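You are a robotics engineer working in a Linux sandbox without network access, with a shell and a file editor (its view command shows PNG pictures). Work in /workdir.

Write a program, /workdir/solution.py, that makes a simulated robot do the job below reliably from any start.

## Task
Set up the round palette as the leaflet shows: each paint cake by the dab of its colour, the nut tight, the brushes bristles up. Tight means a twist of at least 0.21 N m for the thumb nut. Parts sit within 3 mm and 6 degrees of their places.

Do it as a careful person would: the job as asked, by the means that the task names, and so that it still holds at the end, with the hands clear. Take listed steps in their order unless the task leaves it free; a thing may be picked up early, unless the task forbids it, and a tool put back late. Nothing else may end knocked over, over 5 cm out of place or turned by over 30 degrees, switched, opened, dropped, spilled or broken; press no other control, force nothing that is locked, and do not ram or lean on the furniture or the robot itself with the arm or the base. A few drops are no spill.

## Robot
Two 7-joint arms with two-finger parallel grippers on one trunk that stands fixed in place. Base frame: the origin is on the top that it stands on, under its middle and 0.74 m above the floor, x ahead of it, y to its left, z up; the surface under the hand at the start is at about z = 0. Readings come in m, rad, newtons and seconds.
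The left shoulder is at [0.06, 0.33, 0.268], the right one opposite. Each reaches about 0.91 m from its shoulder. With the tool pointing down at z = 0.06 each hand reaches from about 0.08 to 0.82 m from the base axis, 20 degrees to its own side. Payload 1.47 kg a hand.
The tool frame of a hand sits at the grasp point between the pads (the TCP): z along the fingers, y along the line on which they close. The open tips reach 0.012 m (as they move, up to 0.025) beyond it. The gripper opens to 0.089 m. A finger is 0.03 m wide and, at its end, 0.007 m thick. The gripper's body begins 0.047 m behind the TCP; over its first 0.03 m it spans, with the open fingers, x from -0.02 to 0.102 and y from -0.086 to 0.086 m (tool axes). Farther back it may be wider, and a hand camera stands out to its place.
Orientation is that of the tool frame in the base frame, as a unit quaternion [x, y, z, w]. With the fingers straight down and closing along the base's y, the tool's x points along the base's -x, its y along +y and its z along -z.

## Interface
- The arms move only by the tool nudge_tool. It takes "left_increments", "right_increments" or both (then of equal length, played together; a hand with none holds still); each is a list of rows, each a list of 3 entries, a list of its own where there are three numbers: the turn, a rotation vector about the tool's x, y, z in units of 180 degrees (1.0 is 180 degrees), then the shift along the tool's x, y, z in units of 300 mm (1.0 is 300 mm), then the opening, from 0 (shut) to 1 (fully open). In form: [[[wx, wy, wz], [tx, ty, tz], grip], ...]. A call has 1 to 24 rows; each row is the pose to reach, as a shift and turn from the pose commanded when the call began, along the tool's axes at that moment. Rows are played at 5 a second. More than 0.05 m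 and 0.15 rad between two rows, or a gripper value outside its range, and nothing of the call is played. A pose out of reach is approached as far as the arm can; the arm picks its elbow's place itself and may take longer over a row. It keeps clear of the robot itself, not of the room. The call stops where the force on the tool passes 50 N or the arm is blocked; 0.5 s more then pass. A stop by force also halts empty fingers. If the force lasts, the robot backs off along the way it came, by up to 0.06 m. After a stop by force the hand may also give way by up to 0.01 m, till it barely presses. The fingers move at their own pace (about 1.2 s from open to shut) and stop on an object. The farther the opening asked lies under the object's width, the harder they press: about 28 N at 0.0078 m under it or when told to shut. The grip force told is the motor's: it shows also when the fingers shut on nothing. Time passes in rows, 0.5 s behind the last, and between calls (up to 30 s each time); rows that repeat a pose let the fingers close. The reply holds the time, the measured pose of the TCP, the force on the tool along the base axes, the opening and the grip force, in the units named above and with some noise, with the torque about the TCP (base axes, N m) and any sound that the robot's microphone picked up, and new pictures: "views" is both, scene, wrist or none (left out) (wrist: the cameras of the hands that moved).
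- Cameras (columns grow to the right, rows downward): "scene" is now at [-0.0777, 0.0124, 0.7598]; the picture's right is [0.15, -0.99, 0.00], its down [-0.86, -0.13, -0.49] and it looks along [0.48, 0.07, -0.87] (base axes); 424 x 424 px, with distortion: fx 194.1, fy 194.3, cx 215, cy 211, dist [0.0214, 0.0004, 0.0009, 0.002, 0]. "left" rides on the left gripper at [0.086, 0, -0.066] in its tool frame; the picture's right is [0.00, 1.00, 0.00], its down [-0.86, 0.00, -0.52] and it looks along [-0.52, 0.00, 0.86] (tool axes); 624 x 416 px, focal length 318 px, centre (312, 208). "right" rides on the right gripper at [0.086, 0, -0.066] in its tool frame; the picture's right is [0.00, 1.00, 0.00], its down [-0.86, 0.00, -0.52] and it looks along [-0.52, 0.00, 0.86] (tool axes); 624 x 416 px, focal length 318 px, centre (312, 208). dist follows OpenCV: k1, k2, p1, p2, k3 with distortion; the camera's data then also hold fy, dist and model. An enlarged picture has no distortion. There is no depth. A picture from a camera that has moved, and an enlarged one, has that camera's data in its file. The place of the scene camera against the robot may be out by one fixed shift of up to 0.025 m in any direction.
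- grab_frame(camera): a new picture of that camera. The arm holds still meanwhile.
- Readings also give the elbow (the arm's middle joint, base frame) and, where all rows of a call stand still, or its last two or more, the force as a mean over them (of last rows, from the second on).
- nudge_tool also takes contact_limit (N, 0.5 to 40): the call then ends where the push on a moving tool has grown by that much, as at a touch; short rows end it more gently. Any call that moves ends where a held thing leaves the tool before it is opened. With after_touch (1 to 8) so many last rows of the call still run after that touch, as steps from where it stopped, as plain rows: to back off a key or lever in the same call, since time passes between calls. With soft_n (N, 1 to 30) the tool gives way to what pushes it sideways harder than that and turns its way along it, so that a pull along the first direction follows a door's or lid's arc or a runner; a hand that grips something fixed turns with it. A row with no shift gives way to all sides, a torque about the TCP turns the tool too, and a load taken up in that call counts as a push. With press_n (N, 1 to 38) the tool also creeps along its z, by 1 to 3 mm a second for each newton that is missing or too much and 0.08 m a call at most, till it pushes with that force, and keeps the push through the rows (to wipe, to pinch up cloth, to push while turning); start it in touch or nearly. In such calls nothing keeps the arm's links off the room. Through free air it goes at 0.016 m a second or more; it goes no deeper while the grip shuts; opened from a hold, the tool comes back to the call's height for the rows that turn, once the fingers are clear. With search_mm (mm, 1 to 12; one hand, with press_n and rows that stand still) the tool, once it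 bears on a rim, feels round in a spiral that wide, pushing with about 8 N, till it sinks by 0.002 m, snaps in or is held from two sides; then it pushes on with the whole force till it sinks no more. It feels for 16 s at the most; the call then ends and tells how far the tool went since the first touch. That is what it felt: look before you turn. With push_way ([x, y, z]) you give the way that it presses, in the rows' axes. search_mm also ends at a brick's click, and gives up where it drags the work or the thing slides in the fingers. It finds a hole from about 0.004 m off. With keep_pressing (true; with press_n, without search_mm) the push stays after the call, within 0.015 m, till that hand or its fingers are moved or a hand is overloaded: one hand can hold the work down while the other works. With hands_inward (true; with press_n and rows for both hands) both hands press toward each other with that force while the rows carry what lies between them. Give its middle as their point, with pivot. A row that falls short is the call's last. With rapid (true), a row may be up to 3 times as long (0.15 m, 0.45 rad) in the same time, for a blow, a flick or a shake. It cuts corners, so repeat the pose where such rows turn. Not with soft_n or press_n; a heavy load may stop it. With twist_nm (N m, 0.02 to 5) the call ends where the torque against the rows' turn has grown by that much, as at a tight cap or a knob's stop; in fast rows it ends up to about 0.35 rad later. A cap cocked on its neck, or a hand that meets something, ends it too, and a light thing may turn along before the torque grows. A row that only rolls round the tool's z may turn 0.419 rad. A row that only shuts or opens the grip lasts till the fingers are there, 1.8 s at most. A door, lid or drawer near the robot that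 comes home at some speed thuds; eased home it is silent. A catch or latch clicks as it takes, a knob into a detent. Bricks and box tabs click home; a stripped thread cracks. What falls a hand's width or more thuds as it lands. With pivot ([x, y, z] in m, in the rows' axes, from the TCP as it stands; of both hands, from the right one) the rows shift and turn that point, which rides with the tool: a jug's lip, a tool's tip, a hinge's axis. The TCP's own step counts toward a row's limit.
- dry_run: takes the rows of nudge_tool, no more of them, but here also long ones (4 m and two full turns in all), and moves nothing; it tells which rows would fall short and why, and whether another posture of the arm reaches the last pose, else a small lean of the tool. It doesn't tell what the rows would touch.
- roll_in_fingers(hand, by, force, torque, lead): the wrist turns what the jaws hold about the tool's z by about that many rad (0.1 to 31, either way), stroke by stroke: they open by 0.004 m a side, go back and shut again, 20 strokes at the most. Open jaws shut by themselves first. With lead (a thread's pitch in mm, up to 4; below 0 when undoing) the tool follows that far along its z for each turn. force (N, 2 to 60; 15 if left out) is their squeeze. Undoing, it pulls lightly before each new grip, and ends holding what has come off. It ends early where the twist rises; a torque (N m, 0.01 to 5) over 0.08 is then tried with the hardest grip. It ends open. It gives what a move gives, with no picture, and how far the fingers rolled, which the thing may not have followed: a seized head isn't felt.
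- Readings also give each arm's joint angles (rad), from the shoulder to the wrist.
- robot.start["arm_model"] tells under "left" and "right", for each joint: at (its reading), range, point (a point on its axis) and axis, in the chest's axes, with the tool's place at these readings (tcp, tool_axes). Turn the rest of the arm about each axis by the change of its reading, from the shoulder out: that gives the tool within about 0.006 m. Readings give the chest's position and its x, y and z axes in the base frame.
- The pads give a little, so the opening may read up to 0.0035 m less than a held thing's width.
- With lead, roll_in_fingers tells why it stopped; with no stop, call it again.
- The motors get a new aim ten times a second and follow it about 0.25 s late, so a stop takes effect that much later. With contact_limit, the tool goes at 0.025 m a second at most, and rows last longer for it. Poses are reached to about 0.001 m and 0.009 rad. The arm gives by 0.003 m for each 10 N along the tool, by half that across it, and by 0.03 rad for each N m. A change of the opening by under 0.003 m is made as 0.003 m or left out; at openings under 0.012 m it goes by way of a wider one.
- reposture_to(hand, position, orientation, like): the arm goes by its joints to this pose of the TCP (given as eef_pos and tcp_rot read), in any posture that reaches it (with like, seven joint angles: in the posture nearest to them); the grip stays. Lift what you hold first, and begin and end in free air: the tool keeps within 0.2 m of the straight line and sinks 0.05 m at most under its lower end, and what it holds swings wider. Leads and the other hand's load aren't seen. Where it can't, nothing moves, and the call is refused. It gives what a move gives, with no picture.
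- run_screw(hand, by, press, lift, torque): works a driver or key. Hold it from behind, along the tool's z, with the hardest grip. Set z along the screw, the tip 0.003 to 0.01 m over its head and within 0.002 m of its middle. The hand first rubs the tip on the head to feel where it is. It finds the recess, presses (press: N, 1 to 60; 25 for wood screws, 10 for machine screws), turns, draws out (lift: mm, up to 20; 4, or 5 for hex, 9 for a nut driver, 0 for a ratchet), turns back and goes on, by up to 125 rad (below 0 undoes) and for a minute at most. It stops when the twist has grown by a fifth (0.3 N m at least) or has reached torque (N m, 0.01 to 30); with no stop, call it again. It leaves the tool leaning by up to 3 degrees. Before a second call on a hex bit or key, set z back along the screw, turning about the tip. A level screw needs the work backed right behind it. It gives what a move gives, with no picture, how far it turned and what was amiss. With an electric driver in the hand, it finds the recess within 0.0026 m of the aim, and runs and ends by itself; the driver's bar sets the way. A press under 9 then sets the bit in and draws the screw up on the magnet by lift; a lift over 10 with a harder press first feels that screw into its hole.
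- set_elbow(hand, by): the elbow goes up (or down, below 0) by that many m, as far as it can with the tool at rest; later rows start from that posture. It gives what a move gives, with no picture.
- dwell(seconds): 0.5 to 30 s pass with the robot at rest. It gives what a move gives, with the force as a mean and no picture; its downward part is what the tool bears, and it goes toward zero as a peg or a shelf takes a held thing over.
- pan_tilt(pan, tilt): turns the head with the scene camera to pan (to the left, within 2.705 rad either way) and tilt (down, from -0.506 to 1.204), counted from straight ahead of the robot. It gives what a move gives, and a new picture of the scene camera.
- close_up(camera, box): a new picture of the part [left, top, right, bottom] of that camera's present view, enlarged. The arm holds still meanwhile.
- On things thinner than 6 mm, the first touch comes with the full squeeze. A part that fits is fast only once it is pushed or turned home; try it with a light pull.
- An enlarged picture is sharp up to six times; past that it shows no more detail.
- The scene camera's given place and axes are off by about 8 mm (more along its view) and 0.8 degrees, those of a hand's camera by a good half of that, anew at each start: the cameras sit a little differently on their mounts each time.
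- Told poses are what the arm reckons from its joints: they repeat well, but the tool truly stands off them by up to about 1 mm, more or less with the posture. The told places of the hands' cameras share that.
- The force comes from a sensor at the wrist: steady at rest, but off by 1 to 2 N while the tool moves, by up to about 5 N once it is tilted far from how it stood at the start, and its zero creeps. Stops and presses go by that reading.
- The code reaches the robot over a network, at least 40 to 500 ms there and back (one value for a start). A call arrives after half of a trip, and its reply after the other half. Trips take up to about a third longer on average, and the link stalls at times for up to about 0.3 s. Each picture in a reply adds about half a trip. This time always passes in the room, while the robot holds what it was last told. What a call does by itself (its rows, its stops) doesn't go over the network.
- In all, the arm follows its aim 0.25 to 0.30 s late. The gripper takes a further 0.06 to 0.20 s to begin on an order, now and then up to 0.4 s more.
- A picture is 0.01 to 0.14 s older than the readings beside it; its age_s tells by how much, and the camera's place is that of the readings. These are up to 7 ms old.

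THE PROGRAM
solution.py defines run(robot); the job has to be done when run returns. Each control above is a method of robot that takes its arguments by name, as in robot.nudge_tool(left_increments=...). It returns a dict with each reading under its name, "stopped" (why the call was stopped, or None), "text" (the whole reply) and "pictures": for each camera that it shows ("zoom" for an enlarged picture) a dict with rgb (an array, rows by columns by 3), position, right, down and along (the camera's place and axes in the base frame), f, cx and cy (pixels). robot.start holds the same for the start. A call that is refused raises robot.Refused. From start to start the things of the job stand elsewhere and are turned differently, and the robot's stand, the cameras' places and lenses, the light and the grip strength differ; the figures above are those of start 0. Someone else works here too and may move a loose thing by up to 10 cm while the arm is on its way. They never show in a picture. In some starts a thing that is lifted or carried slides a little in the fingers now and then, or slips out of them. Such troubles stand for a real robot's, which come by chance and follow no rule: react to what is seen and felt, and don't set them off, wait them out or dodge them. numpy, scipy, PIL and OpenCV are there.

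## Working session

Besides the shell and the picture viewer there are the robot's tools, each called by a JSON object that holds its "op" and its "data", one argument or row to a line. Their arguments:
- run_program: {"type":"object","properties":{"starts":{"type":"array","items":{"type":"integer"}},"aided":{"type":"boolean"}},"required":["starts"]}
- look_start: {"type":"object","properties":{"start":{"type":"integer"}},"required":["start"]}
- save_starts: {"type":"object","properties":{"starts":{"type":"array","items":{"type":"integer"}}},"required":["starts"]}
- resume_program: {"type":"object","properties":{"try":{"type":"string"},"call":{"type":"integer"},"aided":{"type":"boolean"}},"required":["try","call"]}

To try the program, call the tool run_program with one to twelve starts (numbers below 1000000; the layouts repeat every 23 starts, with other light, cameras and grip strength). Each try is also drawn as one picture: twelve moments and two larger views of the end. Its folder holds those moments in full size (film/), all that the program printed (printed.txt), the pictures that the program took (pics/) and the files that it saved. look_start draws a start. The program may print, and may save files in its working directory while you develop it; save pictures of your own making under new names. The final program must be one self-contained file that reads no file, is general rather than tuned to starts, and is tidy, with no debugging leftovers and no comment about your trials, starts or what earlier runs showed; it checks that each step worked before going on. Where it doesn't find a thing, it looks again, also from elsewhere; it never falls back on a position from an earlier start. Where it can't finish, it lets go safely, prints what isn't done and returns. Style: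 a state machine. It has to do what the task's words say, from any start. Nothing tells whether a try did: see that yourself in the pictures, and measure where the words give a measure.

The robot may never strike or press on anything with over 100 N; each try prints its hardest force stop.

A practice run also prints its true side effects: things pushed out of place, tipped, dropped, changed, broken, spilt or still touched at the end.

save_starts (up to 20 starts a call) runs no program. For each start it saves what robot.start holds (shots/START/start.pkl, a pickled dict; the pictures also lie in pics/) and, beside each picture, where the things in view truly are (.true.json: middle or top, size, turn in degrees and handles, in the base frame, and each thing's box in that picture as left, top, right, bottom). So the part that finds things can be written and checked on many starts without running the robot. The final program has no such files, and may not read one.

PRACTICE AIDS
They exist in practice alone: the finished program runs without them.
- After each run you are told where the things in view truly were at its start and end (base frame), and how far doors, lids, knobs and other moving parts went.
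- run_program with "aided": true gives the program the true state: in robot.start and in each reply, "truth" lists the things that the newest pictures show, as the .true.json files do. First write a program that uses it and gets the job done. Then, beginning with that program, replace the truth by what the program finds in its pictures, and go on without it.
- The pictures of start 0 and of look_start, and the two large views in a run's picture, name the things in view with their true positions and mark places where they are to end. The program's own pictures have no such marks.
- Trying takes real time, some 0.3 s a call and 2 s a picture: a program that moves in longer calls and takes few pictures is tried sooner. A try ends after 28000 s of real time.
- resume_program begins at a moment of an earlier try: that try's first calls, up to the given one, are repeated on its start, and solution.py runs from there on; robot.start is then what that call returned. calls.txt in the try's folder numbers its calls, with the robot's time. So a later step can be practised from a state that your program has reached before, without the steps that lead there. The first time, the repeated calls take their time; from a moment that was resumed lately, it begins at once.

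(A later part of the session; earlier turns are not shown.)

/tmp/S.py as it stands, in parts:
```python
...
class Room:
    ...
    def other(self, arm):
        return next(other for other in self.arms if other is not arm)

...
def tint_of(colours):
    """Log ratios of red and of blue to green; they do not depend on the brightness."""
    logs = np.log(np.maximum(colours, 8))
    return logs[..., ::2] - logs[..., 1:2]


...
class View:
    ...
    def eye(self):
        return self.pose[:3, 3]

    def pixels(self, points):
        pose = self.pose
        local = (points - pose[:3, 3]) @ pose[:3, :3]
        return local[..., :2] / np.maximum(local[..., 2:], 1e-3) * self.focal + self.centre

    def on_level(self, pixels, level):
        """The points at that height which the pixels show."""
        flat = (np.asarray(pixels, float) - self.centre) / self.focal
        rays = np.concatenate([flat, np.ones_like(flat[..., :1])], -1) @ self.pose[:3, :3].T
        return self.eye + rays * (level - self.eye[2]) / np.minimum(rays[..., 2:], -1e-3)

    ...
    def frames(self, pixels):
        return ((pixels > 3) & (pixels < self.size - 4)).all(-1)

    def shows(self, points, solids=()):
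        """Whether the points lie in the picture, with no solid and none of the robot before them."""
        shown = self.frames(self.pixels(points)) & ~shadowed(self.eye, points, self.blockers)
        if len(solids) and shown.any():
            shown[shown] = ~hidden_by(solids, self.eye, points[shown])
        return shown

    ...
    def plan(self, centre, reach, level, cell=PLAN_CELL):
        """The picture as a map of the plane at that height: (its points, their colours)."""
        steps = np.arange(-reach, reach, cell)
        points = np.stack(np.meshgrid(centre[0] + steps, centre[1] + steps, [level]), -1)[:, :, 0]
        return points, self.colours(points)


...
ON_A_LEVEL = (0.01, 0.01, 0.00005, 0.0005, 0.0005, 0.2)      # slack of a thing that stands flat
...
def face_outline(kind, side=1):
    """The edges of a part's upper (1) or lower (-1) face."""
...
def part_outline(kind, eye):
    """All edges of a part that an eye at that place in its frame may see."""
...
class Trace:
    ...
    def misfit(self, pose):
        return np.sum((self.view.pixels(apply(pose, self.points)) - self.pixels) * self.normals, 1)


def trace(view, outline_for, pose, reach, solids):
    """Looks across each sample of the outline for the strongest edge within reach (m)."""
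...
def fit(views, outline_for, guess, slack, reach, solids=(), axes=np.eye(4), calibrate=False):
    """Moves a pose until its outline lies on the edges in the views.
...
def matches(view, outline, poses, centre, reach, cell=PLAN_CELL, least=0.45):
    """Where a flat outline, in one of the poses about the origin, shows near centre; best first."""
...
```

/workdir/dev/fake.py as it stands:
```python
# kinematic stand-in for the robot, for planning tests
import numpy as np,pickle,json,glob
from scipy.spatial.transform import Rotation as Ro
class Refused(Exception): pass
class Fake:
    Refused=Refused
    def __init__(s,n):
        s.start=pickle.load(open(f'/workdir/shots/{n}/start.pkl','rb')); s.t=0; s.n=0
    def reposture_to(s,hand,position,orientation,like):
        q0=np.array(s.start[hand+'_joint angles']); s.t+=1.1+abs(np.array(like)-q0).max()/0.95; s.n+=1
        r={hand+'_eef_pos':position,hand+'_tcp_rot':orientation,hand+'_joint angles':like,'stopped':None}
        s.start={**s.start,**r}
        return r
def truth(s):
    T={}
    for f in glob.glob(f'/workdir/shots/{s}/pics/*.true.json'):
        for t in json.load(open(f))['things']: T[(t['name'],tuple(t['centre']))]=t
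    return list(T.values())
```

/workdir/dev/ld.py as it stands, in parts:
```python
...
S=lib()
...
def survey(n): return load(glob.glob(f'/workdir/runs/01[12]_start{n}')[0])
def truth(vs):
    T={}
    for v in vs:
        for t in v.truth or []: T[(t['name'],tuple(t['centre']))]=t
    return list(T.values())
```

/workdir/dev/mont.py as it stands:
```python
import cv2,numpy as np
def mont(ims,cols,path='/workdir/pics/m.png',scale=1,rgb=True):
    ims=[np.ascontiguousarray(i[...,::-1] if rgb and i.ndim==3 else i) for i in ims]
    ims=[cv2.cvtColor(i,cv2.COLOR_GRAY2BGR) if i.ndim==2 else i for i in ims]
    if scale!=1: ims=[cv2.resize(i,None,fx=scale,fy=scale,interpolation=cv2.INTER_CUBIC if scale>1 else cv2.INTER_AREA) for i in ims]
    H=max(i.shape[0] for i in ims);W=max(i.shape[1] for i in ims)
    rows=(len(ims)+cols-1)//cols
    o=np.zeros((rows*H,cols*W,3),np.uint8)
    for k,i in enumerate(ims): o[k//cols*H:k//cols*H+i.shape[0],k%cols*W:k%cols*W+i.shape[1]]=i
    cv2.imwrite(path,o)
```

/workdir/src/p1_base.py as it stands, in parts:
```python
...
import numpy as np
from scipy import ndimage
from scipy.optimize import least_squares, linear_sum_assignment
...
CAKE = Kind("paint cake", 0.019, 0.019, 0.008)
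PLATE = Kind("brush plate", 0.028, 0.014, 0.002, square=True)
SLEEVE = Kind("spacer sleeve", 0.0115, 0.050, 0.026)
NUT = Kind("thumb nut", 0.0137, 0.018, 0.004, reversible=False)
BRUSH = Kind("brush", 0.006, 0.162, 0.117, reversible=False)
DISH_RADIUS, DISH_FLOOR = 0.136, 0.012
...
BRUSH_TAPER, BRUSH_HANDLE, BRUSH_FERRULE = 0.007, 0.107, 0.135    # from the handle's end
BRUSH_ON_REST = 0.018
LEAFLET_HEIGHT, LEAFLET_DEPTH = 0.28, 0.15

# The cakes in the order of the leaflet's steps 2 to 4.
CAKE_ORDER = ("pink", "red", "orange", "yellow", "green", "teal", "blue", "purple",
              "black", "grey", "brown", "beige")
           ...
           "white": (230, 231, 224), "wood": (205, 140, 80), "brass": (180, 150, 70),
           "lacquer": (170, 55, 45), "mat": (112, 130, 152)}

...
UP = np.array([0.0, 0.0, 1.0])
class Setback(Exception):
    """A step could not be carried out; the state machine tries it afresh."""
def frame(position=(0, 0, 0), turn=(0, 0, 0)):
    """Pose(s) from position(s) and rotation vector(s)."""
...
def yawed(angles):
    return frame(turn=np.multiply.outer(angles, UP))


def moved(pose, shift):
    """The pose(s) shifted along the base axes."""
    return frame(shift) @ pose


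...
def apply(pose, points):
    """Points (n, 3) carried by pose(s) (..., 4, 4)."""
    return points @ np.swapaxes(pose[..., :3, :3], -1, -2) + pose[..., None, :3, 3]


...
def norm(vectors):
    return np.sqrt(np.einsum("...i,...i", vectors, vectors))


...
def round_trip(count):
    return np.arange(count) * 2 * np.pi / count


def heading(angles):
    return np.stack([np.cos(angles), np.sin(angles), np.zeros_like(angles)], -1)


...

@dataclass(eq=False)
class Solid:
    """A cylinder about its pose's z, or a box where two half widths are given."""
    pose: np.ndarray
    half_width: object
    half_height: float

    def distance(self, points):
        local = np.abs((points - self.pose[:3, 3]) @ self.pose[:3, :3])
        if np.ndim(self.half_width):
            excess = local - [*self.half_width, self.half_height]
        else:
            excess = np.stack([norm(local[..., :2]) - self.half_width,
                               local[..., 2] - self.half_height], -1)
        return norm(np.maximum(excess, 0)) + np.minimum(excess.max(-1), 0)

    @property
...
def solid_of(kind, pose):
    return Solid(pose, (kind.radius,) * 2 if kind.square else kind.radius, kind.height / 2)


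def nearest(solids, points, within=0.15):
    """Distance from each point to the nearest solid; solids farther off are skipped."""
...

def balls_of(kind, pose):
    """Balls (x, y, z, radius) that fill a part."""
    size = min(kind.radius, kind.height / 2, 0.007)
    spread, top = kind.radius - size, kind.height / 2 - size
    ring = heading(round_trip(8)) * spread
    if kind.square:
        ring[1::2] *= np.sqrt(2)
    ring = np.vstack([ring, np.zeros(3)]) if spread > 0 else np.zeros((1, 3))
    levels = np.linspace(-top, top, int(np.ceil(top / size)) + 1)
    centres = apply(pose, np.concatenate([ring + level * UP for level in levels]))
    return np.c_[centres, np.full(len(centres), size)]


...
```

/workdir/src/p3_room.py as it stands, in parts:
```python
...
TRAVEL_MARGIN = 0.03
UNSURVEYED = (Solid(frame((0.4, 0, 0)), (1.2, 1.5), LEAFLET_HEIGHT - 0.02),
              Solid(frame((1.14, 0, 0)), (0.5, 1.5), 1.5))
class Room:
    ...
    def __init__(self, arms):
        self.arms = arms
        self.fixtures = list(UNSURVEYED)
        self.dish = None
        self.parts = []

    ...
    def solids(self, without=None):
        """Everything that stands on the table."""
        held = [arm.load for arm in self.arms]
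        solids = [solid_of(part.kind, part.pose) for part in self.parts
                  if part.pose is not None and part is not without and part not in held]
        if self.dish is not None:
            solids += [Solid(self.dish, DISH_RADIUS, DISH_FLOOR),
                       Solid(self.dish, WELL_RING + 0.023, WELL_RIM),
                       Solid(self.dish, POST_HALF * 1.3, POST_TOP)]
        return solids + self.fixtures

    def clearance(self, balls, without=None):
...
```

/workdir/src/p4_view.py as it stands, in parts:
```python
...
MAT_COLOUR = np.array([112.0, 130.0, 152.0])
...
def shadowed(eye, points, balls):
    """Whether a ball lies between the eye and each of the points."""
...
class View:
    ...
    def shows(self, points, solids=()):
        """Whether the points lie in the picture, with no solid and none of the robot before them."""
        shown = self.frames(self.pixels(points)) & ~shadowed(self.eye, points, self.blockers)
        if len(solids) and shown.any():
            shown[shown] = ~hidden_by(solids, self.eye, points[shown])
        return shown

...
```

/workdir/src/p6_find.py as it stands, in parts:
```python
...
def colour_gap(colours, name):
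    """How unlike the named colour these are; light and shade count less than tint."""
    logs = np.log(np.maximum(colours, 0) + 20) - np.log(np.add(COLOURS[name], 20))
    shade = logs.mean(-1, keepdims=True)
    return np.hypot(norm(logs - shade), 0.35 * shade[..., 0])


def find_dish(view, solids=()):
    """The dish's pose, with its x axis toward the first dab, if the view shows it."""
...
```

```bash
cd /workdir; cat >> src/p6_find.py <<'E'

@dataclass
class Sighting:
    pose: np.ndarray
    colour: str
    merit: float


def outline_of(kind):
    return lambda eye: part_outline(kind, eye)


def resting(kind, level=0.0):
    """The poses, about the origin, in which a part stands upright on that level."""
    turns = np.radians(np.arange(0, 90, 9)) if kind.square else np.zeros(1)
    return moved(yawed(turns), (level + kind.height / 2) * UP)


def lying(level, bearing):
    """The pose, about the origin, of a part that lies with its axis on that level."""
    return moved(yawed(bearing) @ frame(turn=(0, np.pi / 2, 0)), level * UP)


def colour_of(view, kind, pose, solids=()):
    """The name of the colour that a part of this kind shows at pose, and how far off it is."""
    if kind is BRUSH:
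        spots = np.outer(np.linspace(0.015, BRUSH_HANDLE - 0.005, 12) - kind.height / 2, UP)
        names = ["lacquer"]
    else:
        side = np.sign((view.eye - pose[:3, 3]) @ pose[:3, 2])
        spots = heading(round_trip(12)) * kind.radius * (0.25 if kind is SLEEVE else 0.5) + side * kind.height / 2 * UP
        names = {CAKE: CAKE_ORDER, PLATE: ["wood"], NUT: ["brass"], SLEEVE: ["bore"]}[kind]
    spots = apply(pose, spots)
    spots = spots[view.shows(spots, solids)]
    if len(spots) < 4:
        return None, np.inf
    colour = np.median(view.colours(spots), 0)
    name = min([*names, "white", "mat"], key=lambda name: colour_gap(colour, name))
    return (name, colour_gap(colour, name)) if name in names else (None, np.inf)


def inspect(view, kind, guess, slack=ON_A_LEVEL, reach=0.003, solids=()):
    """The part of this kind that the view shows at about that pose, if there is one."""
    found = fit([view], outline_of(kind), guess, slack, reach, solids)
    colour, gap = colour_of(view, kind, found.pose, solids)
    if found.shown < 0.6 or found.support < 0.5 or gap > 0.4:
        return None
    return Sighting(found.pose, colour, found.support * np.sqrt(found.shown) - gap)


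def streaks(points, mask, least):
    """The patches of a map that are that long at least: (middle, bearing, length, width)."""
    contours = cv2.findContours(mask.astype(np.uint8), cv2.RETR_EXTERNAL, cv2.CHAIN_APPROX_NONE)[0]
    cell = points[0, 1, 0] - points[0, 0, 0]
    for contour in contours:
        middle, sides, angle = cv2.minAreaRect(contour)
        if max(sides) * cell >= least:
            yield (points[0, 0] * [1, 1, 0] + np.append(middle, 0) * cell,
                   np.radians(angle + 90 * (sides[1] > sides[0])), max(sides) * cell, min(sides) * cell)


def brush_guesses(view, centre, reach):
    """Poses in which a brush may lie, from the streaks of red."""
    for level in (BRUSH_ON_REST, BRUSH.radius):
        points, colours = view.plan(centre, reach + BRUSH.height, level)
        red = (tint_of(cv2.blur(colours, (3, 3)))[..., 0] > 0.72) & view.frames(view.pixels(points))
        for middle, bearing, length, width in streaks(points, red, 0.06):
            for way in (bearing, bearing + np.pi) if width < 0.02 and length < 0.125 else ():
                pose = moved(lying(level, way), middle + heading(way) * (length / 2 + BRUSH.height / 2 - BRUSH_HANDLE))
                if norm(pose[:2, 3] - centre[:2]) < reach:
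                    yield pose


def sightings(view, kind, centre, reach, solids=()):
    """The parts of this kind that stand within reach of centre, the surest first."""
    if kind is BRUSH:
        guesses = brush_guesses(view, centre, reach)
    else:
        guesses = matches(view, face_outline(kind), resting(kind), centre, reach)
        guesses = [guess for guess in guesses if colour_of(view, kind, guess)[1] < 0.5]
    found = filter(None, [inspect(view, kind, guess, solids=solids) for guess in guesses])
    distinct = []
    for sighting in sorted(found, key=lambda sighting: -sighting.merit):
        if all(solid_of(kind, other.pose).distance(sighting.pose[:3, 3]) > kind.radius for other in distinct):
            distinct.append(sighting)
    return distinct

E
sed -i 's/"lacquer": (170, 55, 45), "mat"/"lacquer": (170, 55, 45), "bore": (40, 44, 52), "mat"/' src/p1_base.py
cat >> dev/ld.py <<'E'
def calibrated(n):
    vs,arms=survey(n); R=[S.find_dish(v) for v in vs]
    for side,arm in arms.items():
        V=[v for v,r in zip(vs,R) if r is not None and v.arm is arm]; g=[r for v,r in zip(vs,R) if r is not None and v.arm is arm][0]
        f=S.fit(V,S.dish_outline,g,S.ON_A_LEVEL,0.012,calibrate=True); f=S.fit(V,S.dish_outline,f.pose,S.ON_A_LEVEL,0.003,calibrate=True)
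    return vs,arms,f.pose
def draw(v,outline_for,pose,half=None,scale=3,solids=()):
    t=S.trace(v,outline_for,pose,0,solids); c=v.pixels(pose[:3,3]); 
    if t is None: return np.zeros((10,10,3),np.uint8)
    px=v.pixels(S.apply(pose,t.points)); half=half or int(abs(px-c).max()+8)
    M=np.array([[scale,0,-(c[0]-half)*scale],[0,scale,-(c[1]-half)*scale]],float)
    im=np.clip(cv2.warpAffine(v.image,M,(int(2*half*scale),)*2,flags=cv2.INTER_CUBIC),0,255).astype(np.uint8)
    m=abs(t.misfit(pose))
    for p,s,e in zip(px,t.sharp,m):
        q=(M@[*p,1]).round().astype(int); cv2.circle(im,tuple(map(int,q)),1,(0,255,0) if s and e<1 else (255,0,0) if s else (0,0,255),-1)
    return im
E
cat > /tmp/a.py <<'E'
import sys,time; sys.path.insert(0,'/workdir/dev')
from ld import *
ims=[]
for n in map(int,sys.argv[1:]):
    vs,arms,dish=calibrated(n); T=truth(vs); t0=time.time(); C=[]
    for v in vs:
        for kind in (S.CAKE,S.PLATE,S.SLEEVE,S.NUT,S.BRUSH):
            for s in S.sightings(v,kind,v.on_level(v.centre,0),v.eye[2]*1.1):
                c=[c for c in C if c[0][0] is kind and S.norm(c[0][1].pose[:3,3]-s.pose[:3,3])<0.015]
                if c: c[0].append((kind,s,v))
                else: C.append([(kind,s,v)])
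    print(n,'%.1f s'%(time.time()-t0),len(C))
    for c in sorted(C,key=lambda c:(c[0][0].name,c[0][1].colour)):
        P=np.array([s.pose[:3,3] for k,s,v in c]); k=c[0][0]
        e=min([(S.norm(P.mean(0)-t['centre']),t['name']) for t in T])
        ok=e[0]<0.004 and (k is not S.CAKE or set(s.colour for k,s,v in c)=={e[1].split()[0]})
        if not ok or len(sys.argv)==2: print('  ',k.name,set(s.colour for k,s,v in c),P.mean(0).round(3),(P.std(0)*1000).round(1),np.round([s.merit for k,s,v in c],2),'%.3f'%e[0],e[1])
        if len(sys.argv)==2 or not ok:
            for k,s,v in c[:2]: ims.append(cv2.resize(draw(v,S.outline_of(k),s.pose,scale=5),(220,220),interpolation=cv2.INTER_AREA))
    print('   missed',[t['name'] for t in T if min(S.norm(c[0][1].pose[:3,3]-t['centre']) for c in C)>0.008 and 'dish' not in t['name']])
mont(ims[:56],8)
E
python /tmp/a.py 0
```

```text
0 30.0 s 85
   brush {'lacquer'} [ 0.424 -0.316  0.008] [2.1 4.3 4.2] [0.76 0.75 0.79 0.69 0.74 0.86 0.7 ] 0.116 pink paint cake
   brush {'lacquer'} [ 0.42  -0.354  0.015] [1.2 1.8 5.2] [0.67 0.7  0.81 0.77 0.65 0.63 0.53 0.75] 0.137 pink paint cake
   brush {'lacquer'} [ 0.424 -0.365  0.006] [0.5 0.9 0. ] [0.63 0.76 0.57 0.77] 0.147 pink paint cake
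   brush {'lacquer'} [ 0.421 -0.309  0.016] [0.6 1.7 4.2] [0.6  0.72 0.79 0.66 0.6  0.84 0.68] 0.110 pink paint cake
   brush {'lacquer'} [0.242 0.398 0.012] [0.6 3.1 6. ] [0.81 0.74 0.73 0.69] 0.093 brown paint cake
   brush {'lacquer'} [0.259 0.441 0.012] [1.5 2.7 6. ] [0.75 0.73 0.7  0.61] 0.128 brown paint cake
   brush {'lacquer'} [0.259 0.436 0.018] [0. 0. 0.] [0.74] 0.124 brown paint cake
   brush {'lacquer'} [0.23  0.399 0.012] [3.2 0.7 6. ] [0.65 0.62] 0.099 brown paint cake
   brush {'lacquer'} [0.246 0.441 0.006] [0. 0. 0.] [0.63] 0.131 brown paint cake
   brush plate {'wood'} [0.489 0.336 0.007] [1. 1. 0.] [0.95 0.8  0.94 0.95 0.93 0.92] 0.002 brush plate
   brush plate {'wood'} [0.571 0.359 0.007] [1.3 0.9 0. ] [0.92 0.94 0.94 0.93 0.96 0.84] 0.002 brush plate
   paint cake {'beige'} [0.735 0.208 0.009] [0. 0. 0.] [0.44] 0.221 brush plate
   paint cake {'beige'} [ 0.716 -0.033  0.009] [0. 0. 0.] [0.34] 0.287 purple paint cake
   paint cake {'beige', 'brown'} [ 0.486 -0.142  0.009] [2.3 1.1 0. ] [0.36 0.23 0.29 0.28] 0.067 purple paint cake
   paint cake {'beige'} [0.201 0.275 0.009] [0.8 1.  0. ] [0.96 0.9  0.95 0.94 0.98 0.66 0.96] 0.002 beige paint cake
   paint cake {'beige'} [ 0.275 -0.531  0.009] [0. 0. 0.] [0.37] 0.279 pink paint cake
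   paint cake {'beige'} [0.743 0.162 0.009] [0. 0. 0.] [0.45] 0.260 brush plate
   paint cake {'beige'} [ 0.643 -0.121  0.01 ] [0. 0. 0.] [0.49] 0.177 purple paint cake
   paint cake {'beige'} [0.487 0.32  0.01 ] [6.5 0.7 0. ] [0.36 0.38] 0.014 brush plate
   paint cake {'beige'} [0.715 0.028 0.01 ] [0. 0. 0.] [0.21] 0.327 purple paint cake
   paint cake {'beige'} [0.698 0.177 0.009] [0. 0. 0.] [0.59] 0.220 brush plate
   paint cake {'beige'} [ 0.816 -0.111  0.01 ] [0. 0. 0.] [0.48] 0.342 purple paint cake
   paint cake {'beige'} [ 0.659 -0.206  0.01 ] [0. 0. 0.] [0.44] 0.170 purple paint cake
   paint cake {'beige'} [0.472 0.34  0.009] [0. 0. 0.] [0.39] 0.018 brush plate
   paint cake {'beige', 'brown'} [0.259 0.418 0.009] [2.2 4.9 0. ] [0.54 0.36] 0.106 brown paint cake
   paint cake {'black'} [0.198 0.174 0.009] [3.5 3.4 0. ] [0.56 0.96 0.94 0.92 0.93 0.96 0.75] 0.002 black paint cake
   paint cake {'black'} [ 0.464 -0.335  0.01 ] [0.9 0.3 0. ] [0.43 0.47] 0.128 purple paint cake
   paint cake {'black'} [0.196 0.177 0.009] [0. 0. 0.] [0.96] 0.003 black paint cake
   paint cake {'black'} [0.291 0.401 0.01 ] [0. 0. 0.] [0.5] 0.086 brown paint cake
   paint cake {'blue'} [ 0.288 -0.179  0.009] [0.7 1.  0. ] [0.98 0.95 0.86 0.97 0.94 0.97 0.96 0.93] 0.003 blue paint cake
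   paint cake {'black', 'brown'} [0.607 0.089 0.009] [6.2 2.8 0. ] [0.44 0.49] 0.229 palette dish
   paint cake {'brown'} [0.283 0.316 0.009] [0.9 0.9 0. ] [0.85 0.96 0.71 0.92 0.93 0.92 0.91 0.98 0.95] 0.001 brown paint cake
   paint cake {'brown'} [0.61  0.059 0.01 ] [0. 0. 0.] [0.53] 0.227 palette dish
   paint cake {'brown'} [ 0.725 -0.051  0.01 ] [0. 0. 0.] [0.45] 0.285 purple paint cake
   paint cake {'brown'} [0.619 0.041 0.009] [0. 0. 0.] [0.4] 0.234 palette dish
   paint cake {'green'} [ 0.19  -0.08   0.009] [1.  0.9 0. ] [0.98 0.99 0.9  0.98 0.99] 0.002 green paint cake
   paint cake {'grey'} [ 0.608 -0.097  0.009] [4.  2.7 0. ] [0.54 0.41 0.48 0.63 0.39 0.44] 0.163 purple paint cake
   paint cake {'grey'} [0.71  0.155 0.009] [0. 0. 0.] [0.39] 0.246 brush plate
   paint cake {'grey'} [ 0.361 -0.163  0.009] [0.4 0.9 0. ] [0.95 0.99 0.92 0.94 0.93 0.97] 0.003 grey paint cake
   paint cake {'grey'} [ 0.4   -1.094  0.01 ] [0. 0. 0.] [0.36] 0.841 pink paint cake
   paint cake {'grey'} [0.595 0.171 0.01 ] [0. 0. 0.] [0.45] 0.187 brush plate
   paint cake {'grey'} [0.804 0.29  0.009] [0. 0. 0.] [0.47] 0.242 brush plate
   paint cake {'grey'} [0.602 0.19  0.009] [0. 0. 0.] [0.42] 0.169 brush plate
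   paint cake {'grey'} [0.598 0.075 0.01 ] [0. 0. 0.] [0.33] 0.218 palette dish
   paint cake {'orange'} [0.125 0.109 0.009] [1.1 0.9 0. ] [0.96 0.94 0.96 0.96 0.95 0.95 0.86 0.94] 0.001 orange paint cake
   paint cake {'pink'} [ 0.325 -0.255  0.009] [0.3 1.2 0. ] [0.78 0.93 0.92 0.87 0.84 0.96 0.96 0.93 0.93] 0.002 pink paint cake
   paint cake {'pink'} [0.6   0.031 0.009] [0. 0. 0.] [0.37] 0.216 palette dish
   paint cake {'purple'} [ 0.489 -0.207  0.009] [0.3 1.  0. ] [0.96 0.94 0.8  0.95 0.99 0.97 0.95] 0.002 purple paint cake
   paint cake {'red'} [ 0.235 -0.246  0.009] [0.9 1.9 0. ] [0.99 0.87 0.96 0.98 0.95 0.98] 0.002 red paint cake
   paint cake {'teal'} [0.375 0.305 0.009] [0.8 1.  0. ] [0.97 0.97 0.93 0.95 0.96 0.98 0.99] 0.001 teal paint cake
   paint cake {'yellow'} [0.391 0.242 0.009] [0.7 1.  0. ] [0.95 0.93 0.85 0.72 0.95 0.91 0.98 0.82] 0.002 yellow paint cake
   spacer sleeve {'bore'} [ 0.418 -0.183  0.025] [0.3 1.  0. ] [0.8  0.8  0.9  0.79 0.76 0.79 0.78] 0.002 spacer sleeve
   spacer sleeve {'bore'} [0.506 0.061 0.025] [0. 0. 0.] [0.44] 0.124 palette dish
   spacer sleeve {'bore'} [0.496 0.082 0.025] [6.1 0.8 0. ] [0.38 0.54] 0.122 palette dish
   spacer sleeve {'bore'} [0.486 0.104 0.025] [0. 0. 0.] [0.46] 0.124 palette dish
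   spacer sleeve {'bore'} [0.508 0.362 0.025] [0. 0. 0.] [0.13] 0.038 brush plate
   thumb nut {'brass'} [ 0.704 -0.17   0.009] [0. 0. 0.] [0.55] 0.219 purple paint cake
   thumb nut {'brass'} [0.724 0.103 0.009] [0. 0. 0.] [0.42] 0.297 brush plate
   thumb nut {'brass'} [ 0.699 -0.064  0.009] [0. 0. 0.] [0.41] 0.255 purple paint cake
   thumb nut {'brass'} [0.733 0.214 0.009] [0. 0. 0.] [0.36] 0.216 brush plate
   thumb nut {'brass'} [ 0.734 -0.013  0.009] [0. 0. 0.] [0.35] 0.313 purple paint cake
   thumb nut {'brass'} [ 0.627 -0.125  0.009] [0. 0. 0.] [0.3] 0.162 purple paint cake
   thumb nut {'brass'} [ 0.78  -0.076  0.009] [0. 0. 0.] [0.28] 0.321 purple paint cake
   thumb nut {'brass'} [ 0.489 -0.042  0.009] [0. 0. 0.] [0.27] 0.133 palette dish
   thumb nut {'brass'} [ 0.487 -0.149  0.009] [0.3 0.8 0. ] [0.66 0.71 0.93 0.73 0.67 0.73 0.79] 0.060 purple paint cake
   thumb nut {'brass'} [ 0.754 -0.191  0.009] [0.6 0.5 0. ] [0.61 0.51] 0.266 purple paint cake
   thumb nut {'brass'} [ 0.648 -0.115  0.009] [5.3 4.3 0. ] [0.53 0.53 0.61 0.52] 0.184 purple paint cake
   thumb nut {'brass'} [ 0.728 -0.214  0.009] [1.  0.3 0. ] [0.41 0.34] 0.239 purple paint cake
   thumb nut {'brass'} [ 0.734 -0.172  0.009] [1.  6.2 0. ] [0.37 0.49] 0.248 purple paint cake
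   thumb nut {'brass'} [ 0.71  -0.199  0.009] [0.8 1.2 0. ] [0.31 0.35] 0.222 purple paint cake
   thumb nut {'brass'} [ 0.673 -0.131  0.009] [0. 0. 0.] [0.52] 0.200 purple paint cake
   thumb nut {'brass'} [0.685 0.026 0.009] [0. 0. 0.] [0.4] 0.300 palette dish
   thumb nut {'brass'} [0.604 0.083 0.009] [4.8 2.2 0. ] [0.37 0.24] 0.226 palette dish
   thumb nut {'brass'} [0.623 0.068 0.009] [0. 0. 0.] [0.3] 0.241 palette dish
   thumb nut {'brass'} [0.737 0.058 0.009] [0. 0. 0.] [0.37] 0.343 brush plate
   thumb nut {'brass'} [0.746 0.164 0.009] [0. 0. 0.] [0.34] 0.260 brush plate
   thumb nut {'brass'} [0.619 0.022 0.009] [0. 0. 0.] [0.21] 0.235 palette dish
   thumb nut {'brass'} [0.612 0.054 0.009] [3.1 2.4 0. ] [0.14 0.26 0.28] 0.229 palette dish
   thumb nut {'brass'} [ 0.666 -0.209  0.009] [0. 0. 0.] [0.46] 0.177 purple paint cake
   thumb nut {'brass'} [0.692 0.178 0.009] [0. 0. 0.] [0.45] 0.216 brush plate
   thumb nut {'brass'} [ 0.832 -0.108  0.009] [0. 0. 0.] [0.44] 0.357 purple paint cake
   thumb nut {'brass'} [0.729 0.178 0.009] [0. 0. 0.] [0.32] 0.239 brush plate
   thumb nut {'brass'} [0.626 0.004 0.009] [0. 0. 0.] [0.23] 0.244 palette dish
   thumb nut {'brass'} [0.264 0.417 0.009] [0.4 0.6 0. ] [0.52 0.27] 0.103 brown paint cake
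   thumb nut {'brass'} [0.561 0.357 0.009] [0. 0. 0.] [0.31] 0.010 brush plate
   missed []
```

View /workdir/pics/m.png

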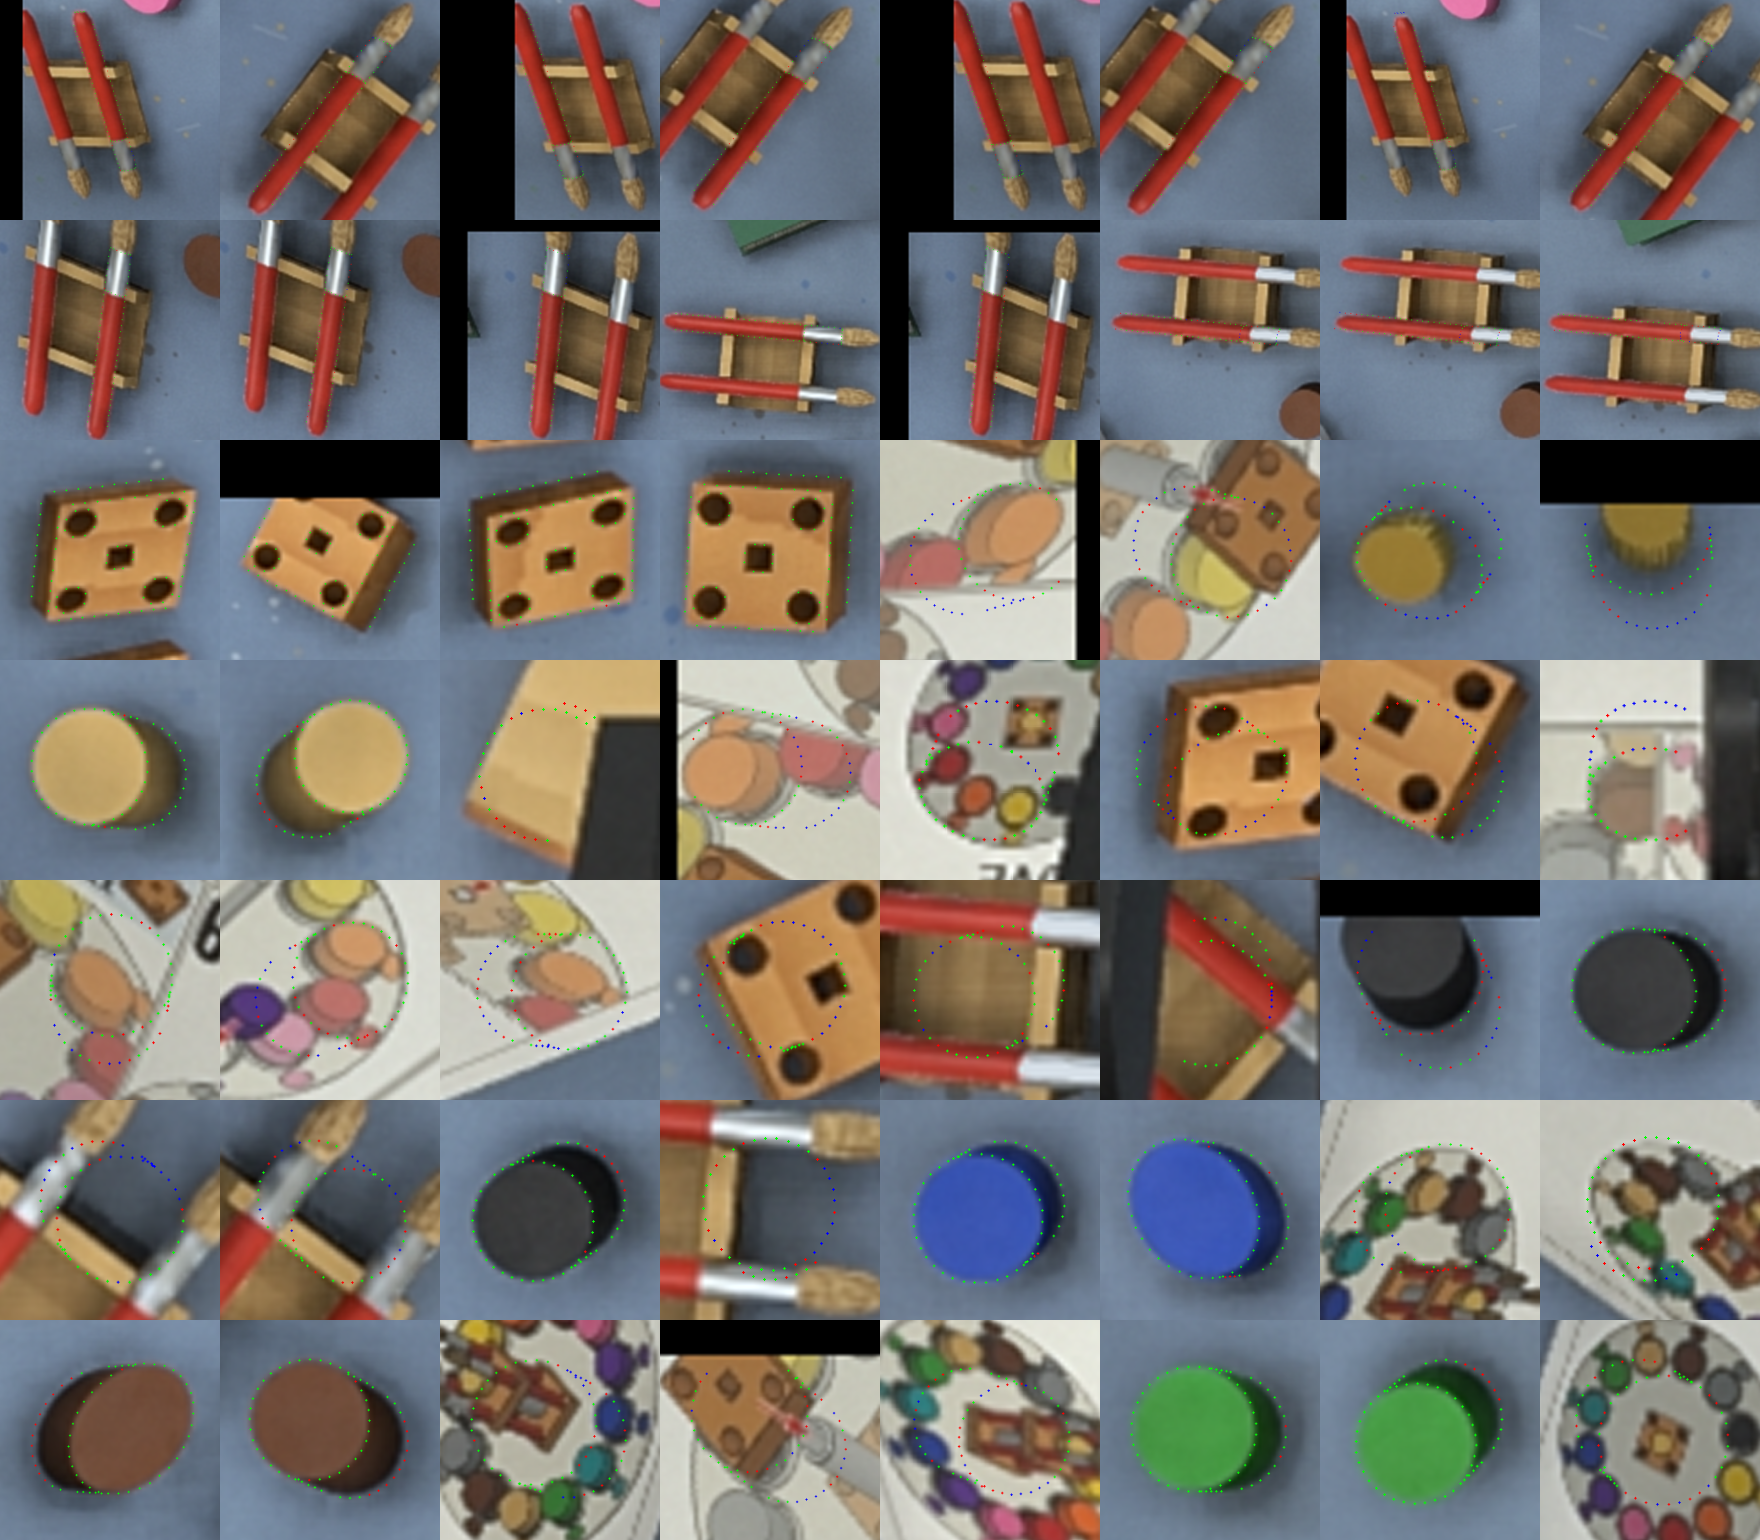

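```bash
cd /workdir; python - <<'E'
p='src/p4_view.py'; s=open(p).read()
s=s.replace('''        shown = self.frames(self.pixels(points)) & ~shadowed(self.eye, points, self.blockers)
''','''        shown = self.frames(self.pixels(points))
        shown[shown] = ~shadowed(self.eye, points[shown], self.blockers)
''')
open(p,'w').write(s)
p='src/p1_base.py'; s=open(p).read()
s=s.replace('''BRUSH_ON_REST = 0.018
LEAFLET_HEIGHT, LEAFLET_DEPTH = 0.28, 0.15
''','''BRUSH_ON_REST, REST_SPAN, REST_HALF_WIDTH, REST_TOP = 0.018, (0.045, 0.113), 0.02, 0.02
LEAFLET_WIDTH, LEAFLET_HEIGHT, LEAFLET_LEAN, LEAFLET_DEPTH = 0.42, 0.27, np.radians(30), 0.2
CLUTTER_HEIGHT = 0.035
''')
s=s.replace('''def balls_of(kind, pose):''','''@dataclass(eq=False)
class Part:
    """One part of the kit, and what is known of it."""
    kind: Kind
    colour: str
    pose: np.ndarray = None     # where it was seen last
    merit: float = 0.0          # how sure that sighting was
    rest: Solid = None          # the rest that a brush lies on
    seat: np.ndarray = None     # its place in the dish's frame, once it is in
    attempts: int = 0

    def __str__(self):
        return f"{self.colour} {self.kind.name}" if self.kind is CAKE else self.kind.name


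def balls_of(kind, pose):''')
open(p,'w').write(s)
p='src/p3_room.py'; s=open(p).read()
s=s.replace("LEAFLET_HEIGHT - 0.02)","LEAFLET_HEIGHT - 0.01)")
s=s.replace('''        self.fixtures = list(UNSURVEYED)
''','''        self.fixtures = list(UNSURVEYED)
        self.clutter = []
''').replace("        return solids + self.fixtures\n","        return solids + [part.rest for part in self.parts if part.rest] + self.clutter + self.fixtures\n")
open(p,'w').write(s)
p='src/p6_find.py'; s=open(p).read()
s=s.replace('''    if found.shown < 0.6 or found.support < 0.5 or gap > 0.4:
        return None
    return Sighting(found.pose, colour, found.support * np.sqrt(found.shown) - gap)
''','''    merit = found.support * found.shown ** 0.3 - 0.6 * gap
    return Sighting(found.pose, colour, merit) if merit > 0.6 and found.shown > 0.55 else None
''')
s=s.replace("if colour_of(view, kind, guess)[1] < 0.5]","if colour_of(view, kind, guess, solids)[1] < 0.5]")
s=s.replace('''        if all(solid_of(kind, other.pose).distance(sighting.pose[:3, 3]) > kind.radius for other in distinct):
''','''        if not any(overlap(kind, sighting.pose, other.pose) for other in distinct):
''')
s=s.replace('''def sightings(view''','''def overlap(kind, pose, other):
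    """Whether two poses are too near each other to be those of two parts."""
    return solid_of(kind, other).distance(pose[:3, 3]) < (0.016 if kind is BRUSH else kind.radius / 2)


def sightings(view''')
s+='''
def chart_mat(views, centre):
    """A map of the table: (its points, where it was seen, where the mat lies bare)."""
    seen = bare = False
    for view in views:
        points, colours = view.plan(centre, 0.85, 0, 0.005)
        shown = view.shows(points)
        seen = seen | shown
        bare = bare | shown & (norm(tint_of(colours) - tint_of(MAT_COLOUR)) < 0.08) & (colours[..., 1] > 60)
    patches = ndimage.label(ndimage.binary_opening(bare))[0]
    return points, seen, patches == 1 + np.bincount(patches.ravel())[1:].argmax()


def backdrop(points, bare, dish):
    """Solids for the leaflet behind the dish, the wall and the corners of the table before it."""
    xs, ys = points[0, :, 0], points[:, 0, 1]
    limit = dish[0, 3] + 0.34
    depths = np.where(bare & (xs < limit), xs, dish[0, 3] + DISH_RADIUS).max(1)
    runs = ndimage.label((depths < limit - 0.03) & (np.abs(ys - dish[1, 3]) < 0.4))[0]
    if not runs.any():
        raise Setback("the leaflet is not to be seen")
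    along = runs == 1 + np.bincount(runs)[1:].argmax()
    middle = ys[along].mean()
    slope, front = stats.siegelslopes(depths[along], ys[along] - middle)
    foot = moved(yawed(-np.arctan(slope)), (front, middle, 0))
    length = LEAFLET_HEIGHT / np.cos(LEAFLET_LEAN)
    half_width = max(LEAFLET_WIDTH, np.ptp(ys[along])) / 2 + 0.005
    return [Solid(foot @ frame(turn=(0, LEAFLET_LEAN, 0)) @ frame((0.08, 0, length / 2)), (0.08, half_width), length / 2),
            Solid(frame((front + LEAFLET_DEPTH + 0.5, middle, 0)), (0.5, 2), 1.5),
            *[Solid(frame((front + 0.25, middle + side, 0)), (0.2, 0.52), LEAFLET_HEIGHT) for side in (-1, 1)]]


def clutter(points, seen, bare, known):
    """Solids for whatever else lies on the mat."""
    table = cv2.fillConvexPoly(np.zeros(bare.shape, np.uint8), cv2.convexHull(np.argwhere(bare)[:, ::-1].astype(np.int32)), 1)
    unexplained = ndimage.binary_erosion(table, iterations=4) & seen & ~bare
    unexplained[unexplained] = nearest(known, points[unexplained] + 0.004 * UP) > 0.008
    unexplained = ndimage.binary_opening(unexplained, np.ones((5, 5)))
    return [Solid(moved(yawed(bearing), middle), (length / 2, width / 2), CLUTTER_HEIGHT)
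            for middle, bearing, length, width in streaks(points, unexplained, 0.08)]


def rest_under(brush):
    """The piece of a rest that carries a brush in that pose, if it lies on one."""
    if abs(brush[2, 3] - BRUSH_ON_REST) > 0.004 or abs(brush[2, 2]) > 0.08:
        return None
    middle = brush[:3, 3] + brush[:3, 2] * (np.mean(REST_SPAN) - BRUSH.height / 2)
    pose = moved(yawed(np.arctan2(brush[1, 2], brush[0, 2])), middle * [1, 1, 0])
    return Solid(pose, (np.ptp(REST_SPAN) / 2, REST_HALF_WIDTH), REST_TOP)

'''
open(p,'w').write(s)
E
sed -i 's/^from scipy import ndimage/from scipy import ndimage, stats/' src/p1_base.py
cat > /tmp/a.py <<'E'
import sys,time; sys.path.insert(0,'/workdir/dev')
from ld import *
ims=[];maps=[]
for n in map(int,sys.argv[1:]):
    vs,arms,dish=calibrated(n); T=truth(vs); t0=time.time(); C=[]
    P,seen,bare=S.chart_mat(vs,dish[:3,3]); B=S.backdrop(P,bare,dish); t1=time.time()
    for v in vs:
        for kind in (S.CAKE,S.PLATE,S.SLEEVE,S.NUT,S.BRUSH):
            for s in S.sightings(v,kind,v.on_level(v.centre,0),v.eye[2]*0.9,B):
                c=[c for c in C if c[0][0] is kind and S.overlap(kind,c[0][1].pose,s.pose)]
                if c: c[0].append((kind,s,v))
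                else: C.append([(kind,s,v)])
    print(n,'%.1f %.1f s'%(t1-t0,time.time()-t0),len(C),end=' ')
    known=B+[S.Solid(dish,.136,.02)]+[S.Solid(S.frame(p),.075,.1) for p in((0,0,0),(.06,.33,0),(.06,-.33,0))]
    out={}
    for c in sorted(C,key=lambda c:(c[0][0].name,c[0][1].colour)):
        k=c[0][0]; b=max(c,key=lambda e:e[1].merit); pose=b[1].pose
        if k is S.BRUSH:
            pose=S.fit([e[2] for e in c],S.outline_of(k),pose,(.01,.01,.01,.02,.02,.05),0.008).pose; r=S.rest_under(pose); known+=[r] if r else []
            out.setdefault('bz',[]).append(round(pose[2,3]*1000,1))
        known.append(S.solid_of(k,pose))
        e=min([(S.norm(pose[:3,3]-t['centre']),t['name']) for t in T])
        ok=e[0]<0.004 and (k is not S.CAKE or set(s.colour for k,s,v in c)=={e[1].split()[0]})
        out.setdefault(k.name[-5:] +('' if ok or k in(S.NUT,S.BRUSH) else '?'),[]).append('%d:%.2f'%(len(c),b[1].merit))
        if not ok and k is not S.BRUSH: ims.append(cv2.resize(draw(b[2],S.outline_of(k),b[1].pose,scale=5),(200,200),interpolation=cv2.INTER_AREA))
    out[' cake']=[min(o[2:] for o in out[' cake']),len(out[' cake'])]
    print(' | '.join(k+' '+' '.join(map(str,o)) for k,o in out.items()),'missed',[t['name'] for t in T if min(S.norm(s.pose[:3,3]-t['centre']) for c in C for k,s,v in c)>0.008 and 'dish' not in t['name']])
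    Cl=S.clutter(P,seen,bare,known)
    im=np.dstack([bare*120+seen*60]*3).astype(np.uint8); im[S.nearest(known,P+[0,0,.004])<0,0]=255; im[S.nearest(Cl,P+[0,0,.004])<0,1]=255
    maps.append(im[:,70:280].transpose(1,0,2)[::-1,::-1])
mont(ims[:40],10,'/workdir/pics/m2.png'); mont(maps,3,scale=1.3)
E
python /tmp/a.py 0 1 2 3 4 5 6 7 8 9 10 11
```

```text
0 0.8 24.2 s 21 bz 6.1 16.3 8.4 15.5 | brush 7:0.89 4:0.86 3:0.85 3:0.81 | plate 5:0.97 6:0.97 |  cake 0.96 11 |  cake? 1:0.61 8:0.99 | leeve 7:0.94 | b nut 7:0.96 missed []
1 0.8 23.0 s 21 bz 6.2 18.5 17.8 17.1 | brush 4:0.88 4:0.86 8:0.92 2:0.85 | plate 5:0.97 10:0.98 |  cake 0.96 12 |  cake? 1:0.68 | leeve 7:0.91 | b nut 7:0.93 missed []
2 0.8 23.1 s 21 bz 17.0 17.8 17.9 16.1 | brush 3:0.88 6:0.86 6:0.87 2:0.83 | plate 8:0.96 3:0.90 |  cake 0.95 12 |  cake? 1:0.64 | leeve 6:0.84 | b nut 7:0.94 missed []
3 0.8 22.6 s 21 bz 17.2 17.3 6.7 6.1 | brush 2:0.89 6:0.88 3:0.79 1:0.78 | plate 5:0.96 4:0.97 |  cake 0.96 12 | leeve 8:0.90 | leeve? 1:0.61 | b nut 8:0.90 missed ['class brush']
4 0.8 21.1 s 24 bz 17.4 17.9 5.2 7.8 | brush 5:0.88 6:0.86 2:0.84 1:0.85 | plate 6:0.97 3:0.97 |  cake 0.96 12 |  cake? 1:0.67 1:0.77 1:0.64 | leeve 8:0.93 | leeve? 1:0.63 | b nut 5:0.97 missed ['leaflet']
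5 0.9 23.2 s 21 bz 17.1 17.3 14.4 2.1 | brush 4:0.85 5:0.83 3:0.89 2:0.79 | plate 7:0.97 6:0.98 |  cake 0.96 12 |  cake? 1:0.62 | leeve 6:0.88 | b nut 7:0.86 missed []
6 0.7 22.6 s 21 bz 8.8 18.0 6.8 6.3 | brush 3:0.89 4:0.86 6:0.91 5:0.89 | plate 5:0.97 4:0.97 |  cake 0.96 12 | leeve 8:0.89 | leeve? 1:0.64 | b nut 8:0.78 missed []
7 0.7 23.1 s 21 bz 7.2 17.2 16.5 16.7 | brush 5:0.80 4:0.86 4:0.94 2:0.92 | plate 3:0.96 3:0.96 |  cake 0.96 12 |  cake? 1:0.62 | leeve 9:0.92 | b nut 8:0.96 missed []
8 0.8 23.7 s 22 bz 12.3 14.4 14.7 16.4 | brush 6:0.90 2:0.91 4:0.86 2:0.77 | plate 9:0.96 7:0.97 |  cake 0.96 10 |  cake? 1:0.65 8:0.98 6:1.00 | leeve 7:0.92 | b nut 7:0.99 1:0.60 missed []
9 0.7 20.7 s 20 bz 9.0 6.2 4.7 17.6 | brush 4:0.81 5:0.88 5:0.83 2:0.85 | plate 4:0.98 6:0.97 |  cake 0.96 12 | leeve 7:0.88 | b nut 8:0.87 missed ['class brush']
10 0.5 19.9 s 22 bz 6.3 7.9 16.5 16.6 | brush 6:0.87 3:0.83 4:0.89 4:0.80 | plate 6:0.97 5:0.95 |  cake 0.96 12 |  cake? 1:0.64 1:0.75 | leeve 6:0.91 | b nut 6:0.79 missed []
11 0.7 24.0 s 23 bz 8.1 8.1 17.0 6.0 | brush 6:0.93 6:0.94 4:0.89 2:0.89 | plate 8:0.97 7:0.98 |  cake 0.98 12 |  cake? 1:0.61 2:0.61 | leeve 5:0.90 | b nut 5:0.95 1:0.64 missed []
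```

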